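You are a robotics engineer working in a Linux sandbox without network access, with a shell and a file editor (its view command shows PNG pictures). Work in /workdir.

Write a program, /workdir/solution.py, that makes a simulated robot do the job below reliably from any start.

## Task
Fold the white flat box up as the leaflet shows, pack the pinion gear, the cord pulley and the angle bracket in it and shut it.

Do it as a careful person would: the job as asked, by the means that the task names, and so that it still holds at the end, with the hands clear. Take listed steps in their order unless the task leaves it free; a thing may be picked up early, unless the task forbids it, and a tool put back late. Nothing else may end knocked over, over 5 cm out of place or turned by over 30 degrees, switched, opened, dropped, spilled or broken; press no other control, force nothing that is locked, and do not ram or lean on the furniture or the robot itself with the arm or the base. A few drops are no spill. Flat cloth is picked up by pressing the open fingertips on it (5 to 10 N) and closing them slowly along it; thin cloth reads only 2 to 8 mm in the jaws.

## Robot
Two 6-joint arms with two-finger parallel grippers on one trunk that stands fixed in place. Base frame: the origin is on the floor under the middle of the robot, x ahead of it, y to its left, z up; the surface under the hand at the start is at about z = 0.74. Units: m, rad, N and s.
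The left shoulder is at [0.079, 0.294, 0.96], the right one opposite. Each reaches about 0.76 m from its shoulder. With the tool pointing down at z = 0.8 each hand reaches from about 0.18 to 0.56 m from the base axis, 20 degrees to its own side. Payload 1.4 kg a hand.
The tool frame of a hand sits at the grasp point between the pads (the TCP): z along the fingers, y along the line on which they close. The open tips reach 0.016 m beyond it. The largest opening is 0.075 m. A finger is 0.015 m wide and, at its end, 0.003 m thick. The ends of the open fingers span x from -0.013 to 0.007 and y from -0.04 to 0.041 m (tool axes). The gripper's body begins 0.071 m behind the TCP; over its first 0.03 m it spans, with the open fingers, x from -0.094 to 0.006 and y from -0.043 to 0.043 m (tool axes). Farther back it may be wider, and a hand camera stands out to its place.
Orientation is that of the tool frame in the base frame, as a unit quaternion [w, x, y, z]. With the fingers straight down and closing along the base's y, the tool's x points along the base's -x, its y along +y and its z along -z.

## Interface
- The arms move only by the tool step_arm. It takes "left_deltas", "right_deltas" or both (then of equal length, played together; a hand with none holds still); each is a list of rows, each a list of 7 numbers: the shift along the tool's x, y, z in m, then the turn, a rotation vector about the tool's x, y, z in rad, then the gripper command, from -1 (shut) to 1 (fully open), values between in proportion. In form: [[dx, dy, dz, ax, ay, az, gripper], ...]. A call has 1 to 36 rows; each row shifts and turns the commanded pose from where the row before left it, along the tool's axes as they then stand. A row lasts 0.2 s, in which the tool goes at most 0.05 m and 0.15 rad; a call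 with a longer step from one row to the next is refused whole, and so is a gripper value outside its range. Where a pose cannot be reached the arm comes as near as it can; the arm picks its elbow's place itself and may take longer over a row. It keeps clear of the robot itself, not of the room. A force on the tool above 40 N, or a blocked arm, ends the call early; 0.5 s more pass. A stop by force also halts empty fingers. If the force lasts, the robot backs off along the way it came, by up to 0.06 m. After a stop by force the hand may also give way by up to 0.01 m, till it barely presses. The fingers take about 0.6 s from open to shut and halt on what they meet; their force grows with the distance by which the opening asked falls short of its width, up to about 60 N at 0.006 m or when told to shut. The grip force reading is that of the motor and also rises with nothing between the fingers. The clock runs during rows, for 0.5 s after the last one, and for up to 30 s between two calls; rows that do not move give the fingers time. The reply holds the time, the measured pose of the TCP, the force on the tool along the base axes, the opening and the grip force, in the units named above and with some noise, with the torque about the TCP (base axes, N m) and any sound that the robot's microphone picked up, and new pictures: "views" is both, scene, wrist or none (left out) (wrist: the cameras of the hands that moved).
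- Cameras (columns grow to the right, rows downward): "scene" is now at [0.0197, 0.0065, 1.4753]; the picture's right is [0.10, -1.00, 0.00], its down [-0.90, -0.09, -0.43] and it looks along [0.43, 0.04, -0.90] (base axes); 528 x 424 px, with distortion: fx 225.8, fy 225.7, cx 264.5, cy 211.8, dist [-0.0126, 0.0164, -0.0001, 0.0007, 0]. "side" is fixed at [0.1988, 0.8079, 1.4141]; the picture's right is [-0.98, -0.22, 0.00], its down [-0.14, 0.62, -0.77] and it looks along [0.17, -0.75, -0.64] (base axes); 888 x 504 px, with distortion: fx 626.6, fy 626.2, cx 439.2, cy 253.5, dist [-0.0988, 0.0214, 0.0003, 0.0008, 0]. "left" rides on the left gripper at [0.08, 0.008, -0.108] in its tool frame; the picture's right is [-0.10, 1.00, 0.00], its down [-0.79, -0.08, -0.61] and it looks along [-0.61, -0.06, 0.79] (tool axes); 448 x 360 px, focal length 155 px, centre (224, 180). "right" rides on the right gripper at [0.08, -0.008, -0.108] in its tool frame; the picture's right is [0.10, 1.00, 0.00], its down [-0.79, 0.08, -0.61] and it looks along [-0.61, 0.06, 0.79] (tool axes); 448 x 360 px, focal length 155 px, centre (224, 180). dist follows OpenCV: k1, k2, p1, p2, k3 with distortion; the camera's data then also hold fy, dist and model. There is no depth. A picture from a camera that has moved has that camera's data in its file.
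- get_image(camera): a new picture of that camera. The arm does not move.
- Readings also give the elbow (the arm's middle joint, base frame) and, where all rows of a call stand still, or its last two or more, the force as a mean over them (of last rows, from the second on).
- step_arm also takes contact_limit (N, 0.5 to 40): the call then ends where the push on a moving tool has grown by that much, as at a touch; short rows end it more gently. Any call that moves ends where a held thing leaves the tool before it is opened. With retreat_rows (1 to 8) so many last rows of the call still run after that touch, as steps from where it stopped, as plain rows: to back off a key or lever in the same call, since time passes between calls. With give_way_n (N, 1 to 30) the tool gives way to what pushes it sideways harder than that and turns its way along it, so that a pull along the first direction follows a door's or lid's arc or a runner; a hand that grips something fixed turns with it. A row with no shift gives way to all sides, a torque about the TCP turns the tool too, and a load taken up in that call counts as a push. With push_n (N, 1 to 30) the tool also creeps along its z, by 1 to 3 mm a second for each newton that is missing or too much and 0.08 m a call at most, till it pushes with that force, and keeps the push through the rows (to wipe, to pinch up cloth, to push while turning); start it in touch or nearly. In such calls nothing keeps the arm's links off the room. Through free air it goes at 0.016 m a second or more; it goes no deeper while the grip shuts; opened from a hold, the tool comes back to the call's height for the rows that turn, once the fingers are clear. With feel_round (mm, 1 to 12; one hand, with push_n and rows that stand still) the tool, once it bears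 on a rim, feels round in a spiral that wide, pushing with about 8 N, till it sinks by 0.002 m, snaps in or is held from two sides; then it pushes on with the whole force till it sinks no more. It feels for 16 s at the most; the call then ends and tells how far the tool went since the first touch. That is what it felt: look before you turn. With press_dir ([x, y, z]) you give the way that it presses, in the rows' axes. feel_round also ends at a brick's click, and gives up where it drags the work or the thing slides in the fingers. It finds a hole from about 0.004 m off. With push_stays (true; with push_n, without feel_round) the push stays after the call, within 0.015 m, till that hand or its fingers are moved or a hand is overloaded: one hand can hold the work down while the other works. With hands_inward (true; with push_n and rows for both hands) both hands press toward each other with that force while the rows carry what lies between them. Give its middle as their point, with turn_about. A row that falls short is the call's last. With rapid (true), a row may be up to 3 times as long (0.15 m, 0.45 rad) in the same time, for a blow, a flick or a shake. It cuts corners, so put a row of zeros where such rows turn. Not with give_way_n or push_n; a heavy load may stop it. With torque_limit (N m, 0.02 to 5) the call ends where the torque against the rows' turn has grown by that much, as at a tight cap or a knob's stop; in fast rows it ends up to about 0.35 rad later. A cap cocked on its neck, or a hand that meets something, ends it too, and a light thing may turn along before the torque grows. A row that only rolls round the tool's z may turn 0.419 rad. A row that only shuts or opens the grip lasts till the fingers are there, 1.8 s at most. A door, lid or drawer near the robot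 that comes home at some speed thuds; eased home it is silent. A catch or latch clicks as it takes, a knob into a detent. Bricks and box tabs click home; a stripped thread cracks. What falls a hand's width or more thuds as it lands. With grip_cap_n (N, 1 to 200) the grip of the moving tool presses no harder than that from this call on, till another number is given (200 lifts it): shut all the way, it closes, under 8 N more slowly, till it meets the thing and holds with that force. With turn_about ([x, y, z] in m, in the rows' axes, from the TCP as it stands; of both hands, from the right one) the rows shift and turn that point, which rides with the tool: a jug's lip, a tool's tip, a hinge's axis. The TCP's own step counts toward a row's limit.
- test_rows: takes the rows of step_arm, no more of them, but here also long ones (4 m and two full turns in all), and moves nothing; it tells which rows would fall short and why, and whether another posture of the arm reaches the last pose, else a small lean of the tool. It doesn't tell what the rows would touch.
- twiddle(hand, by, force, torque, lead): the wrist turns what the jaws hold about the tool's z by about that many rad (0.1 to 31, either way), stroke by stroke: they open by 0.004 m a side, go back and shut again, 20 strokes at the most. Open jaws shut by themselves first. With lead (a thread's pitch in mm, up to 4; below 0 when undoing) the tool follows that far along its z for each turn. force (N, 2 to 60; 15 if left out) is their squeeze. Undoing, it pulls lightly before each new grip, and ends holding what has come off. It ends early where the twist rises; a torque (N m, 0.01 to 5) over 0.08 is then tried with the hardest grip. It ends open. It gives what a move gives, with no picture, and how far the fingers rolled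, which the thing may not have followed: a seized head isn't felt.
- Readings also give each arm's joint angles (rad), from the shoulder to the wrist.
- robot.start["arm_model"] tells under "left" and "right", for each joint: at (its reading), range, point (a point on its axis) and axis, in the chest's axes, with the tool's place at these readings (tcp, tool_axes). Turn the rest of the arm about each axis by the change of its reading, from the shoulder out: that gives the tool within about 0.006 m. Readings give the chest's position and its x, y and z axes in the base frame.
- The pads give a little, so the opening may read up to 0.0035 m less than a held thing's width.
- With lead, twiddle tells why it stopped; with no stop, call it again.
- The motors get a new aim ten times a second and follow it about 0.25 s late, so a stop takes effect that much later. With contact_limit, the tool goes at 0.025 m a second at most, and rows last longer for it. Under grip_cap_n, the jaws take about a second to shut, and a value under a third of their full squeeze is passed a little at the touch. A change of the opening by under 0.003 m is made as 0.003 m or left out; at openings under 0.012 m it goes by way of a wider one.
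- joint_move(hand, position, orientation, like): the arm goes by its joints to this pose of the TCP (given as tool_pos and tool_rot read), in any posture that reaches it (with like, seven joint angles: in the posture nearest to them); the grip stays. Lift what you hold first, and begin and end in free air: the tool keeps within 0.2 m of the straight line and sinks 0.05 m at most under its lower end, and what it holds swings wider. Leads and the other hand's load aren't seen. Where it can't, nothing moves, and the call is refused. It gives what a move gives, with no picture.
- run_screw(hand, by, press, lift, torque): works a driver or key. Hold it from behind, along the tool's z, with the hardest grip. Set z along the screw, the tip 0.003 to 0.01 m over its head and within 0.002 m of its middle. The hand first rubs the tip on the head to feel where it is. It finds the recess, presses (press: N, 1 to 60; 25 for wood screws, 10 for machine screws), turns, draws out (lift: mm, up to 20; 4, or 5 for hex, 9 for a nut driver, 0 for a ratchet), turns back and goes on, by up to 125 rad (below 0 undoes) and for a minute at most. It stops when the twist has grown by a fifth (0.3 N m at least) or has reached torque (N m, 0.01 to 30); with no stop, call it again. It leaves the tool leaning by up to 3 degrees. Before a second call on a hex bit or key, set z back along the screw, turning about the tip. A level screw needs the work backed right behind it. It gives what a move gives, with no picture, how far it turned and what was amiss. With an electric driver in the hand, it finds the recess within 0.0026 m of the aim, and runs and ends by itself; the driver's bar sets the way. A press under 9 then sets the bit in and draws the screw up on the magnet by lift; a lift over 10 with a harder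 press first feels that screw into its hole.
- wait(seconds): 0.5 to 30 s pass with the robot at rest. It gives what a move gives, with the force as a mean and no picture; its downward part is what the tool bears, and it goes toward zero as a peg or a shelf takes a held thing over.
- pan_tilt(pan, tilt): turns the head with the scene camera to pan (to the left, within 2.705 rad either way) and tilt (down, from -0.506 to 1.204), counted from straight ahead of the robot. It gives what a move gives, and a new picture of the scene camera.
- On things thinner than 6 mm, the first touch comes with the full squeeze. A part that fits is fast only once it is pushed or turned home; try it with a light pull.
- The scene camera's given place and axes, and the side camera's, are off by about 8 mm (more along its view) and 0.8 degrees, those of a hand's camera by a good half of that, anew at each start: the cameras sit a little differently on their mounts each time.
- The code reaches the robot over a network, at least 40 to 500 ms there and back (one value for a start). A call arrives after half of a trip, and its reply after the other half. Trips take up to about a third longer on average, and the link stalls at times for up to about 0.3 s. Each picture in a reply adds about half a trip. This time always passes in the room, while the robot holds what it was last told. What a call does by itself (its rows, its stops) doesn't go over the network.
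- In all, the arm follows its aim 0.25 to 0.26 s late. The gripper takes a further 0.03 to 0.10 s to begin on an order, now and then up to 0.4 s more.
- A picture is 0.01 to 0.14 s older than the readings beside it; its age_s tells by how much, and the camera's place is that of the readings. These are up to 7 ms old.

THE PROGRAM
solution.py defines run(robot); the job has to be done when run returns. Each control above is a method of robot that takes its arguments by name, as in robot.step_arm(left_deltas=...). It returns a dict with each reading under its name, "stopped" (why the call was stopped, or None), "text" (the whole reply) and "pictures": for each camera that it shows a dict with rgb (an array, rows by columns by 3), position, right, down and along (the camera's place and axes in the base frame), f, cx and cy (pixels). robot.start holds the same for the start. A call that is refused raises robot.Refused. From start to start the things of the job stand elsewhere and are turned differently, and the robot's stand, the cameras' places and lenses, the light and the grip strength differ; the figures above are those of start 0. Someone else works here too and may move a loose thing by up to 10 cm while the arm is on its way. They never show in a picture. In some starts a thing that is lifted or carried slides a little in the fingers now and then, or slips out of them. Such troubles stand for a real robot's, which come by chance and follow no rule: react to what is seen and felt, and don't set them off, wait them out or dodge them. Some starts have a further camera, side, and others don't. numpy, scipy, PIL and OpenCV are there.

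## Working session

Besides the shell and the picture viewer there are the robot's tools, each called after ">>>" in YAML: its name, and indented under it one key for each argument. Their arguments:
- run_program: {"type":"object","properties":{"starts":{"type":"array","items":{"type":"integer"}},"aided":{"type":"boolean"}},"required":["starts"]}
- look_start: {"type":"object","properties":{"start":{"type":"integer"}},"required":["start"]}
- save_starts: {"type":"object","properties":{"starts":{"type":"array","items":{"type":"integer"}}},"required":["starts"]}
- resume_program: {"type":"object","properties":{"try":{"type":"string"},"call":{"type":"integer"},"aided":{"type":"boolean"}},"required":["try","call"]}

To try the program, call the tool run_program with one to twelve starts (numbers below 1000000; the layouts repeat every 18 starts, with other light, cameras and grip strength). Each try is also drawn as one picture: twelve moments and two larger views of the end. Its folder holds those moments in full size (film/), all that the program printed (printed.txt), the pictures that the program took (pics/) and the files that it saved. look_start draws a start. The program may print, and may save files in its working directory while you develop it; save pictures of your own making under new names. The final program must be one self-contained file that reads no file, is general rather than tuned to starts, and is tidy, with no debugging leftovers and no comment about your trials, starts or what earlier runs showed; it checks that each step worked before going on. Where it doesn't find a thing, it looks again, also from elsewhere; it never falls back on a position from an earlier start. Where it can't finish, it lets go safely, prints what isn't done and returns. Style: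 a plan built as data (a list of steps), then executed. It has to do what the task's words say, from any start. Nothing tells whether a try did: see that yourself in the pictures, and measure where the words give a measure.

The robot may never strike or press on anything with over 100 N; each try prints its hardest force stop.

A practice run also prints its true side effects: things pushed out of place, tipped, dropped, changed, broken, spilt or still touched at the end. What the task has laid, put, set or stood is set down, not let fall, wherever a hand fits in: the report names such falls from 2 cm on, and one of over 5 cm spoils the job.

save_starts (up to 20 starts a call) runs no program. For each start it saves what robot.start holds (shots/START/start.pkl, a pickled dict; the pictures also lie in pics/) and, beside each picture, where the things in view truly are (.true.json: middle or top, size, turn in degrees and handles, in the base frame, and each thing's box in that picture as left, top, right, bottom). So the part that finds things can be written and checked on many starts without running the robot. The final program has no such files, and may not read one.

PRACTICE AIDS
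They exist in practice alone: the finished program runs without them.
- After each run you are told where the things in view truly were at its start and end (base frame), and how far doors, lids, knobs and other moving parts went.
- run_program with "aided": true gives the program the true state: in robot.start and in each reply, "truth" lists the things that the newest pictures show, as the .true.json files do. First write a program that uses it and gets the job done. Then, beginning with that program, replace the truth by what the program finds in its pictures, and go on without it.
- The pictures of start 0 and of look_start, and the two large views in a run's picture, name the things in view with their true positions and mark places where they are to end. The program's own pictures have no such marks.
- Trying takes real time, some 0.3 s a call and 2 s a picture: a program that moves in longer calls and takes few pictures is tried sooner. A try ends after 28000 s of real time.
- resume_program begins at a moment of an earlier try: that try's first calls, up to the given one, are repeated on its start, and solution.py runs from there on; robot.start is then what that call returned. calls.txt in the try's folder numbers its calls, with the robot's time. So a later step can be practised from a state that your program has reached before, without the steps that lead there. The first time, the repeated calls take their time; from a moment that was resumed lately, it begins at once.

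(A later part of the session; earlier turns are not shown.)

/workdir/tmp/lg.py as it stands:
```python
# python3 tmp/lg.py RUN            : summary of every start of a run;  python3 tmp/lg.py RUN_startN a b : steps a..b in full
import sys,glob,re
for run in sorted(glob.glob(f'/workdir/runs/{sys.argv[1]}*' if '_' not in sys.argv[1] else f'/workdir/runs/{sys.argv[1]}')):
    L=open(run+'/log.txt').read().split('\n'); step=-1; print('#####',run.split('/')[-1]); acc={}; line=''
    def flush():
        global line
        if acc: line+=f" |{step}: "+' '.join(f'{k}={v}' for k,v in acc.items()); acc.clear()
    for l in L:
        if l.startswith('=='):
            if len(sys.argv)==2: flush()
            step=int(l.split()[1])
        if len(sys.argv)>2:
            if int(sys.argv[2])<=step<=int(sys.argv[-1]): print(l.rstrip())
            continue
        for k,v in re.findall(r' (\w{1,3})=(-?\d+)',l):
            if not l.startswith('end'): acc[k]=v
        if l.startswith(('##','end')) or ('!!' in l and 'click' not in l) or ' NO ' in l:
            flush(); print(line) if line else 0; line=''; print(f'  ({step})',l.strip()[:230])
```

```bash
cd /workdir; python3 tmp/lg.py 071_start17 11 23 | cut -c1-190
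```

```text
##### 071_start17
== 11 crease the front wall's top (call 167, 370 s)
168 take_side r[85 13 64]w32.0 box[356 5]-89 gear[310 365 751] pulley[320 -353 750] bracket[417 -354 751] rfe=88 rs=85 rbe=84 lfe=88 ls=87 lbe=87
169   see r ok 91/92 d[1 -1 1] e[0 -5 -1]
170 take_side r[87 15 22]F[-1 1 -5]w32.0
171 take_side r[88 14 21]w2.1 box[354 3]-88 rs=92
172 carry r[16 99 22]w2.1 box[370 -27]1 t1
173 carry r[84 14 65]w25.1 rs=85
174   see r ok 66/93 d[0 0 1] e[0 -3 0]
175 get_under_front r[-52 -156 13]w41.1
176 take_side l[-89 28 63]w32.1
177   see l ok 71/78 d[1 -3 0] e[1 -6 -1]
178 take_side l[-88 26 22]w32.1
179 take_side l[-89 26 20]w2.0 box[368 -28]1 ls=91
180 get_under_front l[-89 30 33]w2.0 r[-51 -156 4]w41.1 box[367 -26]1 t4 ls=89
181 get_under_front r[-49 -124 5]w41.1
182 get_under_front l[-85 28 81]w25.0 box[367 -25]1 t4 ls=87
183 hold l[4 -73 76]w0.0
184 hold l[-4 -65 -1]F[0 0 -23]w0.0 box[366 -21]1 wt=10 iw=8
      dz l 4.0
185   see r ok 60/80 d[-3 1 0] e[1 -5 -1]
186 crease_top r[-45 -131 2]w21.7
187 sweep l[0 -74 4]F[1 -1 -23]w0.0 r[-46 -121 21]F[0 5 2]w12.0 wt=31 iw=14
188 sweep l[1 -75 5]F[1 -1 -23]w0.0 r[-45 -102 33]F[1 6 0]w11.9 wt=78 iw=11
189 sweep l[0 -74 4]F[1 -1 -23]w0.0 r[-45 -91 33]F[0 6 -4]w11.7 wt=97
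191 crease_top l[2 -73 5]F[0 -1 -24]w0.0 r[-45 -130 65]w27.7 wt=57 iw=1
192 crease_top l[7 -39 55]w0.0
193   see r ok 102/119 d[1 0 0] e[2 -5 -1] wt~54/2(57)
== 12 crease the front wall's foot (call 193, 425 s)
194 hold l[-9 32 73]w0.0
195   see l ok 104/109 d[0 2 0] e[2 -3 -1]
196 hold l[-10 37 6]F[0 -2 -23]w0.0
      dz l -3.0
197 crease_foot r[-47 -134 63]w30.7
198   see r ok 97/112 d[0 -1 0] e[2 -4 -2]
199 crease_foot r[-48 -111 19]w2.1
200 crease_foot r[-49 -78 50]F[0 2 2]w2.1 wt=60 fw=52
201 crease_foot r[-47 -96 79]w28.1 wt=57 fw=24
202   see r ok 107/122 d[0 -4 0] e[1 -7 -1] fw~23/3(24) wt~59/4(57) rs~90/2(84)
== 13 roll the front over the ears (call 202, 441 s)
203 stand_front r[-7 -134 35]w64.1
204   see r ok 64/85 d[0 0 0] e[1 -7 -2] rs~90/2(84)
205 sweep l[-12 39 5]F[0 -3 -22]w0.0 r[-9 -77 29]F[1 4 2]w64.6 fw=60
206 sweep l[-12 39 5]F[0 -4 -22]w0.0 r[-9 -61 32]F[1 5 -1]w64.3 rfe=93 fw=90
208 roll_front r[-5 -62 27]F[1 3 1]w38.6 rfe=90 fw=88
210 roll_front l[-11 39 5]F[0 -1 -23]w0.0 r[-5 -64 22]F[0 2 -5]w35.7 rs=87 wt=82 fw=87 iw=5
212 roll_front l[-11 39 5]F[0 -1 -23]w0.0 r[-5 -66 20]F[-1 0 -11]w33.1 rs=90 wt=98 iw=12 ls=90
214 roll_front l[-11 39 5]F[0 -1 -23]w0.0 r[-4 -64 22]F[0 -1 -11]w30.2 iw=25 lfe=90
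216 roll_front l[-11 39 5]F[0 -1 -23]w0.0 r[-4 -62 20]F[0 0 -9]w25.3 iw=41
   !! 217 ['stopped in row 4 (right hand): the held thing left the tool; the commanded pose is now the measured one']
221 roll_front r[-4 -62 9]F[0 -1 -14]w21.7 iw=59
223 roll_front r[-3 -60 11]w8.8 rs=88 wt=70 fw=90 iw=110 ls=88
225 roll_front l[-10 128 50]w0.0 wt=72 iw=108
   !! 226 ['heard: click, click']
227 pry r[-4 -63 38]F[0 -3 -16]w11.7 box[367 -24]1 wt=79 iw=101
229 pry r[-2 -62 34]F[0 -3 -12]w16.3
231 pry r[-2 -63 37]F[0 -2 -12]w20.5
233 pry r[-4 -94 84]w72.4 box[366 -21]0
234   see r ok 126/136 d[-1 1 0] e[1 -6 -1]
== 14 press the tabs into their slots (call 234, 484 s)
235 seat_tabs r[-2 -58 78]w0.0
236   see r ok 93/99 d[0 2 0] e[1 -4 0]
237 seat_tabs r[0 -59 91]w0.0 wt=89 iw=90
238   see r ok 96/100 d[1 -1 0] e[2 -4 0]
== 15 pack the pinion gear (call 239, 497 s)
240 pick l[-57 388 50]w61.2
      part gear [319 365 0] m0.93 [310 365 165]
242 pick l[-54 390 2]F[-1 0 -5]w61.2
244 carry_over l[-53 12 52]w39.3 gear[315 -10 801]
245   see l ok 165/171 d[0 1 0] e[1 -4 -1]
246 set_down l[-54 16 4]F[0 0 -6]w39.3 gear[313 -7 754]
247 set_down l[-52 14 62]w51.3
      part gear [319 -9 0] m0.89 [313 -7 164]
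== 16 pack the cord pulley (call 248, 512 s)
250 pick r[-50 -337 49]w58.7
      part pulley [316 -360 0] m0.96 [320 -353 -75]
252 pick r[-51 -339 2]w58.7
254 carry_over r[-12 -9 51]w36.6 pulley[360 -29 800]
255   see r ok 122/141 d[3 0 1] e[4 -4 1]
256 set_down r[-11 -13 4]F[0 0 -4]w36.6 pulley[361 -32 753]
257 set_down r[-9 -12 62]w48.6
      part pulley [365 -37 0] m0.96 [361 -32 -75]
== 17 pack the angle bracket (call 258, 530 s)
259 pick r[47 -336 52]w48.6
      part bracket [414 -362 -180] m0.94 [417 -354 -179]
261 pick r[46 -340 1]w48.6
263 carry_over r[27 25 51]w27.5 bracket[391 5 802]
264   see r ok 120/131 d[-2 0 -1] e[2 -4 0]
265 set_down r[29 17 3]F[0 0 -4]w27.5 pulley[357 -39 753] bracket[389 -3 754]
266 set_down r[30 16 60]w39.5 box[366 -18]1 gear[313 -5 754] pulley[357 -37 753] bracket[389 -1 754]
      part bracket [393 -6 -180] m0.97 [389 -1 -179]
== 18 raise the back (call 267, 546 s)
268 clasp r[-2 -60 77]w29.5
269   see r ok 134/143 d[1 0 0] e[2 -6 -1]
270 clasp r[-4 -61 16]w29.5
271 clasp r[-4 -60 16]F[0 0 -3]w8.8 iw=92
272 clasp l[-74 321 193]w51.3 r[-3 -58 16]F[1 -1 1]w8.8 box[367 -22]2 gear[314 -10 754] pulley[358 -40 753] bracket[390 -5 754]
273   see s ok 71/71 d[-2 3 1] e[1 -5 -1]
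275 raise_back l[1 268 10]w0.0 r[-2 -66 17]F[1 -1 2]w8.8 box[369 -26]1 t9 gear[315 -15 766] pulley[359 -46 760] bracket[391 -11 767]
277 raise_back l[-2 224 10]w0.0
279 raise_back l[-2 215 47]F[0 -2 1]w0.0 r[-1 -65 16]F[0 0 -5]w8.8 box[370 -28]1 gear[317 -15 754] pulley[361 -46 753] bracket[393 -11 754] l=10
281 raise_back l[2 26 155]F[0 -2 -2]w0.0 l=14 lf=2
284 raise_back l[-65 317 188]w0.0 r[0 -66 16]F[0 1 -1]w8.8 bw=46
285   see s ok 67/68 d[1 -4 -1] e[0 -3 -1] bw~46/2(46)
== 19 fold the lid's right wing in (call 285, 573 s)
286 clasp l[105 369 188]w0.0 r[-2 -55 16]F[0 -1 0]w8.8 box[358 -78]26 t1 gear[305 -89 755] pulley[358 -99 754] bracket[372 -53 755] l=0
287   see s ok 65/69 d[-1 9 0] e[1 -3 -1]
288 take_flap l[122 167 132]w36.1
289   see l ok 34/47 d[-3 -2 -1] e[-2 -4 -3]
290 take_flap l[100 142 93]w36.1
291 take_flap l[99 142 92]w2.1 box[359 -80]26 t1 gear[305 -91 755] bracket[372 -55 755] rlw=15
292 fold_wing l[66 140 96]w2.1 gear[306 -88 755] rlw=155 lf=-9
294 fold_wing l[74 145 157]w24.1 gear[305 -90 755] rlw=92 lf=-1
295   see l ok 29/40 d[3 1 1] e[0 -2 -2] rlw~91/4(92)
== 20 fold the lid's left wing in (call 295, 601 s)
296 clasp l[-102 406 188]w24.1 r[-3 -57 16]F[0 0 0]w8.8 box[468 -79]11 gear[414 -76 755] pulley[462 -99 753] bracket[487 -58 755]
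297   see s ok 61/62 d[-1 6 1] e[1 -5 0]
298 take_flap l[-120 170 130]w36.1
299   see l ok 73/75 d[2 -1 0] e[2 -7 0]
300 take_flap l[-102 144 90]w36.1
301 take_flap l[-101 143 90]w2.1 llw=15
302 fold_wing l[-63 142 91]w2.1 llw=153 lf=-13
304 fold_wing l[-80 157 151]F[0 1 5]w24.0 pulley[464 -99 753] bracket[489 -58 754] llw=91 lf=-1
305   see l ok 78/79 d[2 -2 0] e[4 -7 0] llw~89/4(91)
== 21 fold the lid's flap in (call 305, 634 s)
306 clasp l[-274 290 190]w24.0 r[0 -60 16]F[0 0 -1]w8.8 box[393 -96]-29 gear[353 -58 754] pulley[376 -107 753] bracket[421 -93 754] bw=44
307   see s ok 52/56 d[4 -2 0] e[1 -6 -1]
308 take_flap l[-15 202 139]w43.5
309   see l NO 0/7 d[0 0 0] e[1 -6 -1]
310   see s ok 46/53 d[0 -1 0] e[0 -7 -1]
311 take_flap l[-2 183 113]w43.5
312 take_flap l[0 183 115]w2.0 lf=6
313 fold_flap l[1 176 101]w2.1 lf=106
314 fold_flap l[-14 166 150]F[-6 -1 4]w30.1 lf=55
315   see l ok 25/25 d[1 0 0] e[1 -7 -1] lf~54/12(55)
## Could not fold the lid's flap in: the lid flap stands at 54 degrees
316 let_go l[-52 160 172]F[-6 -1 4]w75.0 r[-6 -59 64]w75.0 pulley[379 -98 753]
318   see s ok 86/89 d[-1 2 0] e[0 -6 -1] lf~68/3(55)
== 22 shut the lid (call 318, 657 s)
319 clasp r[-3 -60 77]w30.0 bw=41
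320   see r ok 91/97 d[0 0 0] e[0 -6 -1]
321 clasp r[-5 -61 16]w30.0
322 clasp r[-4 -62 16]F[0 0 -4]w8.7 box[392 -98]-30 gear[352 -60 754]
323 clasp l[-67 308 194]w75.0 r[-3 -61 16]F[0 0 -1]w8.7 box[371 -17]1 gear[318 -4 754] pulley[360 -25 753] bracket[394 3 754]
324   see s ok 62/65 d[0 -1 -1] e[-1 -4 -2] lf~67/2(55)
326 lower_lid l[-3 165 73]w42.0
327   see l NO 0/18 d[0 0 0] e[-1 -4 -2] lf~67/2(55)
328   see s ok 52/56 d[0 0 0] e[-2 -4 -2] lf~67/3(55)
330 lower_lid l[-3 122 53]w42.0 bw=44
332 lower_lid l[-3 57 62]F[0 -9 -4]w42.1 r[-2 -55 17]F[0 7 -1]w8.8 box[371 -13]1 gear[318 0 754] pulley[360 -21 753] bracket[394 7 754] rbe=96 bw=91 l=19 lbe=96
334 lower_lid r[-1 -62 25]F[0 5 3]w20.5 box[371 -16]1 gear[318 -3 754] pulley[360 -24 753] bracket[394 4 754] wt=87 rbe=98 lbe=98
336 lower_lid l[-3 46 56]F[-1 -4 -5]w42.1 r[-2 -62 24]F[0 5 2]w20.4 rbe=101 l=43 lbe=101
338 lower_lid l[-2 21 53]F[0 -2 -5]w61.1 r[-1 -66 22]F[0 0 0]w20.1 pulley[361 -26 753] rbe=97 l=70 lbe=98
340 lower_lid r[-1 -80 55]w5.2 gear[318 -5 754] bracket[395 2 754] rbe=93 lbe=93
341   see r ok 84/91 d[5 -1 0] e[3 -5 -2] lf~67/6(53) rbe~86/3(93)
343 tuck_flap l[-7 18 47]F[0 -4 -3]w61.2 r[2 -46 50]F[0 7 -3]w4.8 box[372 -10]1 pulley[361 -19 753] bracket[396 9 754] rbe=89 bw=85 l=88 lbe=89 lf=46
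345 tuck_flap l[-7 15 44]F[0 -3 -6]w61.3 r[6 -35 52]F[0 3 -2]w5.3 bw=90 l=86 lf=33
347 tuck_flap l[-6 15 43]F[0 -2 -10]w61.1 r[-2 -87 53]w5.2 lf=26
349 shut_lid l[-7 21 50]F[-1 -1 -3]w61.3 r[-2 -80 55]w5.2 box[372 -14]1 pulley[361 -22 753] bracket[395 6 754] bw=85 l=82 lf=42
350   see r ok 58/65 d[0 3 0] e[2 -5 -1] bw~90/2(85) lf~67/6(42)
352 tuck_flap l[-7 15 45]F[0 -4 -3]w61.4 r[3 -37 52]F[0 5 -3]w5.5 box[372 -9]1 pulley[362 -17 753] bracket[396 11 754] l=90 lf=33
354 tuck_flap l[-6 8 44]F[0 -2 -5]w61.5 r[11 -27 54]F[-1 2 -2]w5.2 box[373 -15]0 pulley[362 -23 753] bracket[397 5 754] bw=88 l=87 lf=31
356 tuck_flap l[-6 6 43]F[0 -1 -8]w58.6 r[-5 -83 54]w5.2 box[373 -17]0 bw=91 lf=26
358 shut_lid l[-7 16 51]F[0 -1 -2]w61.5 r[-1 -78 56]w5.2 pulley[362 -25 753] bracket[397 3 754] bw=84 l=82 lf=42
359   see r ok 83/94 d[1 -3 -1] e[2 -4 -1] lf~67/6(42)
361 tuck_flap l[-9 16 47]F[0 -4 -3]w61.6 r[4 -45 52]F[0 7 -5]w4.8 box[373 -11]1 pulley[363 -19 753] bracket[397 10 754] l=88
363 tuck_flap l[-8 14 44]F[0 -3 -6]w61.7 r[7 -36 52]F[0 4 -3]w5.3 bw=89 lf=30
365 tuck_flap l[-7 12 43]F[0 -2 -9]w59.1 r[-2 -86 53]w5.2 box[374 -13]0 bracket[398 8 754] bw=91 l=86 lf=26
367 shut_lid l[-8 19 51]F[0 -1 -3]w59.0 r[-1 -80 55]w5.2 pulley[363 -21 753] bw=84 l=83 lf=42
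## Could not shut the lid: the flap does not go in
368 let_go l[-7 42 95]w75.0 r[2 -93 99]w75.0 box[373 -35]0 pulley[362 -42 753] bracket[397 -13 754] rbe=86 bw=59 l=56 lbe=87 lf=55
370   see s ok 65/67 d[0 -17 0] e[2 -3 -1] bw~54/3(53) l~50/4(52) lf~65/5(55) gear[319 -19 754] bw=53 l=52
371 clasp r[-1 -54 79]w29.9
372   see r ok 75/87 d[0 -1 0] e[3 -4 -1]
373 clasp r[-1 -56 19]w29.9
374 clasp r[-1 -57 19]F[0 0 -5]w8.8 box[372 -30]1 gear[318 -15 754] pulley[361 -37 753] bracket[397 -10 754] iw=94 bw=51
375 clasp l[-74 309 191]w75.0 r[-1 -62 19]F[0 0 -3]w8.8 box[368 -18]1 gear[314 -3 754] pulley[357 -25 753] bracket[393 2 754]
376   see s ok 44/51 d[-1 -1 0] e[1 -3 -1]
## Could not shut the lid: the left hand cannot reach [0.4 0.2 0.8]
## Not done: shut the lid.
377 let_go l[-74 311 191]w75.0 r[2 -57 63]w74.7 pulley[357 -21 753] bracket[394 4 754] wt=85
end 734 s box[369 -17]1 gear[315 -2 754] pulley[357 -21 753] bracket[394 4 754] rfe=89 rs=89 wt=85 fw=89 iw=94 rbe=85 bw=51 lfe=89 rlw=91 ls=89 l=50 lbe=87 llw=90 lf=55
```

```bash
cd /workdir; ls; wc -l src/*; cat src/i_lid.py
```

```text
build.sh
dev
mk.sh
pics
runs
shots
solution.py
src
start0
tmp
   135 src/a_geo.py
   128 src/b_box.py
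   358 src/c_arm.py
   379 src/d_eye.py
    79 src/e_parts.py
   231 src/f_job.py
   197 src/g_parts.py
   298 src/h_tray.py
   209 src/i_lid.py
    83 src/j_plan.py
    95 src/z_dev.py
  2192 total
# ---------------------------------------------------------------- folding the lid
#
# The right hand clasps the rolled front and turns the box so that the left one can work.
# The lid's swing is the sum of the back wall's and the lid's own angle: 180 is shut.

def lid_angles(swing, bend, **flaps):
    back = min(swing - bend * min(1, swing / 50), 88)
    return {'back wall': back, 'lid': swing - back, **{name.replace('_', ' '): angle for name, angle in flaps.items()}}


def lid_swing(job):
    return job.eye.angle('back wall') + job.eye.angle('lid')


def rim(job, grip=0, down=3, height=19):
    return job.at((0, -59.3, height), upright(-90), grip, -down * UP, pose=job.clasped)


def clasp(job, goal):
    """Takes the box by its rolled front, if the right hand does not have it yet, and slides it to a pose."""
    if job.clasped is None:
        job.move({'right': job.over('right', rim(job, 30), 0.08)})
        job.look('right')
        job.clasped = job.eye.pose
        job.move({'right': rim(job, 30, 0)})
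        job.move({'right': [rim(job, 16, 0), rim(job, 0, 0), rim(job)]}, rest=2)
    job.check_grip('right', 'rolled front', 6.5, 11)
    job.clasped = goal
    job.eye.expect_at(goal, 0.006)
    job.move({'right': rim(job, down=2), 'left': home('left')}, turn=0.1, rest=2)
    job.look('scene', 0)


def raise_back(job):
    """Tips the box to get a fingertip under the lid, and swings lid and back wall up past upright."""
    def under(swing, push=0, below=0, v=222):
        turn, shift = fold('lid', lid_angles(swing, 9))
        axes = upright(-90, np.interp(swing, [30, 90], [-57, -40]))
        return job.at(turn @ [0, v, -HALF_CARD - below] + shift, axes, 0, push * turn[:, 2], finger(-2.5))

    if job.stands('back wall', 35):
        return
    clasp(job, SIDEWAYS)
    job.eye.expect({'back wall': 44}, 14)
    job.eye.expect({'lid': 4}, 3)
    job.move({'right': job.tipped(rim(job, down=2), -64, 10),
              'left': job.over('left', under(0, 0, -12, 268), 0.06) + [under(0, 0, -12, 268)]}, turn=0.06)
    job.move({'left': under(0, 0, -12, 224)})
    job.move({'right': job.tipped(rim(job, down=6), -64, -1), 'left': under(18, 1)})
    job.move({'left': [under(swing, 1.3) for swing in (35, 50, 65, 80, 95, 108)]}, rest=3)
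    job.wait(4)
    job.move({'left': [under(85, 0.5), under(62), under(45), under(45, v=290), home('left')], 'right': rim(job)})
    job.eye.expect({f'{half} back ear': 88 for half in HANDS}, 3)
    job.look('scene')
    job.check('back wall', 33)


def take_flap(job, aim, flap, first, wide, back):
    """Brings the left hand's jaws round a flap of the lid and pinches it."""
    job.move({'left': aim(first, wide, back).but(free=True)})
    job.look('left')
    job.move({'left': aim(first, wide)})
    job.move({'left': [aim(first, 13), aim(first), None]}, rest=2)
    job.check_grip('left', flap)


def fold_wing(job, half, slant, pose):
    """Rolls a wing nearly flat against the lid and holds it, so that it springs back square."""
    def aim(angle, grip=0, back=0):
        angles = {'back wall': job.eye.angle('back wall'), 'lid': job.eye.angle('lid'), wing: angle}
        return job.on(wing, angles, [k * 102, 184, 0] - back * axes[:, 2], axes, grip)

    wing, k = f'{half} lid wing', SIGN[half]
    axes = pointing((-k * sin(slant), -cos(slant), 0), (k * cos(slant), -sin(slant), 0))
    if job.stands(wing, 85):
        return
    clasp(job, pose)
    first = max(15, job.eye.angle(wing))
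    take_flap(job, aim, wing, first, 36, 50)
    job.eye.expect({wing: 91}, 12)
    way = job.arms['left'].reachable([aim(angle) for angle in (*np.linspace(first, 135, 5)[1:], *range(140, 157, 2))])
    job.move({'left': way[:4] + way[-1:]}, turn=0.135, rest=2)
    job.wait(10)
    job.move({'left': [aim(125), aim(96), aim(96, 24), None, aim(96, 24, 55)]}, turn=0.135)
    job.look('left')
    job.check(wing, 80)


def fold_flap(job, pose):
    """Creases the lid's front flap only part of the way: its spring is what keeps the lid shut."""
    def aim(angle, grip=0, back=0, sink=0):
        angles = {'back wall': job.eye.angle('back wall') - sink, 'lid': job.eye.angle('lid'), 'lid flap': angle}
        return job.on('lid flap', angles, (-0.4 * back, 229 + 0.9 * back, 0), axes, grip)

    axes = pointing((sin(60), -cos(60), 0), (cos(60), sin(60), 0))
    if job.stands('lid flap', 46):
        return
    clasp(job, pose)
    first = max(5, job.eye.angle('lid flap'))
    take_flap(job, aim, 'lid flap', first, 44, 35)
    job.eye.expect({'lid flap': 54}, 12)
    job.move({'left': [aim(max(first, 35)), aim(70, sink=3), aim(107, sink=8)]}, turn=0.135, rest=3)
    job.move({'left': [aim(80, sink=3), aim(58), aim(58, 30), None, aim(58, 30, 35)]}, turn=0.135)
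    job.look('left')
    job.check('lid flap', 42)


# ---------------------------------------------------------------- shutting the lid

class Closing:
    """The two hands' aims while the lid is shut.

    The left hand's open jaws sit astride the box's rear corner: one fingertip on the lid, the
    other backing the rear wall. The right hand holds the front, then guides the flap in.
    """

    def __init__(self, job):
        self.job, self.pose, self.bend = job, job.eye.pose, job.eye.angle('lid')

    def outside(self, panel, v, swing):
        turn, shift = fold(panel, lid_angles(swing, self.bend))
        return turn @ [0, v, -HALF_CARD] + shift

    def corner(self, swing, ahead=0, down=0, back=0, low=0):
        """The left hand at a swing of the lid; low is the share of its push that acts at the lower finger."""
        v, upper = 100 + np.interp(swing, [122, 159], [30, 55]), max(swing, 104)
        span = self.outside('lid', v, upper) - self.outside('back wall', 88, upper)
        slope = max(math.degrees(math.atan2(-span[1], span[2])), np.interp(swing, [60, 104], [25, 0]))
        axes = upright(-90, slope - 90)
        return self.job.at(self.outside('lid', v, swing) - back * axes[:, 2], axes, norm(span), (0, -ahead, -down),
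                           finger(-norm(span) / 2), pose=self.pose, lever=-low * span[2] * MM * UP)

    def hook(self, lean, push):
        """The right hand's jaws loosely over the front, leaning out of the lid's way."""
        grip = np.interp(lean, [0, 30], [14, 20])
        return self.job.at((0, -64, np.interp(lean, [15, 58], [20, 28])), upright(-90, lean), grip, (0, push, 0),
                           finger(-grip / 2), pose=self.job.clasped)

    def horn(self, v, height, push=0, down=0):
        """The right hand as a shoehorn: the flap slides down the back of its far finger."""
        return self.job.at((0, v, height), upright(-90, 14), 6, (0, push, -down), finger(5.5))

    def lid_height(self):
        return self.job.in_box(self.job.arms['left'].true_place())[2]


def lower_lid(job, hands):
    """Swings the lid down until its wings are inside the sides and its flap is just over the front."""
    first = lid_swing(job)
    job.move({'left': [hands.corner(first, back=130).moved(0.02 * UP, free=True), hands.corner(first, back=60)]})
    job.look('left')
    hands.pose = job.eye.pose
    job.move({'left': hands.corner(first, back=10)})
    job.eye.expect({'back wall': 90}, 3)
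    job.eye.expect({'lid': 69, 'lid flap': job.eye.angle('lid flap')}, 6)
    stages = [(max(swing, first + 5), ahead, down)
              for swing, ahead, down in ((0, 1, 0), (78, 2.8, 0.5), (90, 4, 1.4), (98, 6.5, 3), (106, 8, 4.5))]
    job.move({'left': [hands.corner(*stage) for stage in stages],
              'right': [rim(job).but(force=hands.hook(0, 0.8 * stage[1]).force - 2 * UP) for stage in stages]}, rest=2)
    job.move({'right': [hands.hook(0, 7), hands.hook(15, 7.5), hands.hook(35, 7.5), hands.hook(58, 7.5)]}, turn=0.1)
    for stages in ([(122, 8, 5.5)], [(140, 5.5, 5.3), (152, 3.5, 4.9), (157, 1.8, 4.5), (157, 1, 4.3)]):
        job.move({'left': [hands.corner(*stage) for stage in stages],
                  'right': [hands.hook(58, stage[1] - 0.6) for stage in stages]}, rest=2)
    hook = hands.hook(58, 0)
    job.clasped = None
    job.move({'right': [hook.moved(0.002 * UP - 0.035 * hook.axes[:, 2]), hands.horn(-95, 56), hands.horn(-80, 56)]}, turn=0.13)


def tuck_flap(job, hands):
    """Bends the flap back behind the front and presses the lid down; returns whether the flap went in."""
    def both(*stages):
        job.move({'left': [hands.corner(swing, ahead, down, low=0.6 * min(1, horn[2] / 4)) for swing, ahead, down, horn in stages],
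                  'right': [hands.horn(*stage[3]) for stage in stages]}, speed=0.012, rest=2)

    job.look('right', 0.005)
    high = hands.lid_height()
    both((159, 1.2, 4.4, (-72, 56, 0.3)), (159, 1.8, 4.6, (-66, 51, 2, 0.3)), (159, 2.8, 4.8, (-59, 47, 3.5, 0.3)),
         (160, 4.3, 5.5, (-49, 44.5, 5.3)))
    for stage in ((164, 4.3, 9, (-51, 43.5, 5.3)), (167, 4.5, 13, (-52, 43, 5.3)), (168, 5, 18, (-52, 43, 5)),
                  (169, 4.5, 23, (-53, 43, 4))):
        if hands.lid_height() > high - 6:
            both(stage)
    job.move({'left': hands.corner(171, 1.5, 9), 'right': [hands.horn(-60, 46), hands.horn(-85, 56)]})
    return hands.lid_height() < high - 13


def shut_lid(job, pose):
    clasp(job, pose)
    hands = Closing(job)
    lower_lid(job, hands)
    for _ in range(3):
        if tuck_flap(job, hands):
            break
        job.move({'left': [hands.corner(150, 1, 2), hands.corner(157, 1, 4.3)], 'right': hands.horn(-80, 56)}, rest=3)
    else:
        raise Trouble('the flap does not go in')
    job.move({'left': hands.corner(181, 1.5, 20)}, rest=3)
    job.wait(5)
    shut, frame = hands.corner(180), box_frame(hands.pose)[1]
    job.move({'left': [shut, shut.moved(frame @ [0, 0.008, 0.01]), shut.moved(frame @ [0, 0.02, 0.05])]})
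    job.wait(3)
    job.eye.expect({'back wall': 87, 'lid flap': 85}, 3)
    job.eye.expect({'lid': 92}, 10)
    job.look('right', 0.005)
    job.away()
    if lid_swing(job) < 173:
        raise Trouble('the lid does not stay shut')
```

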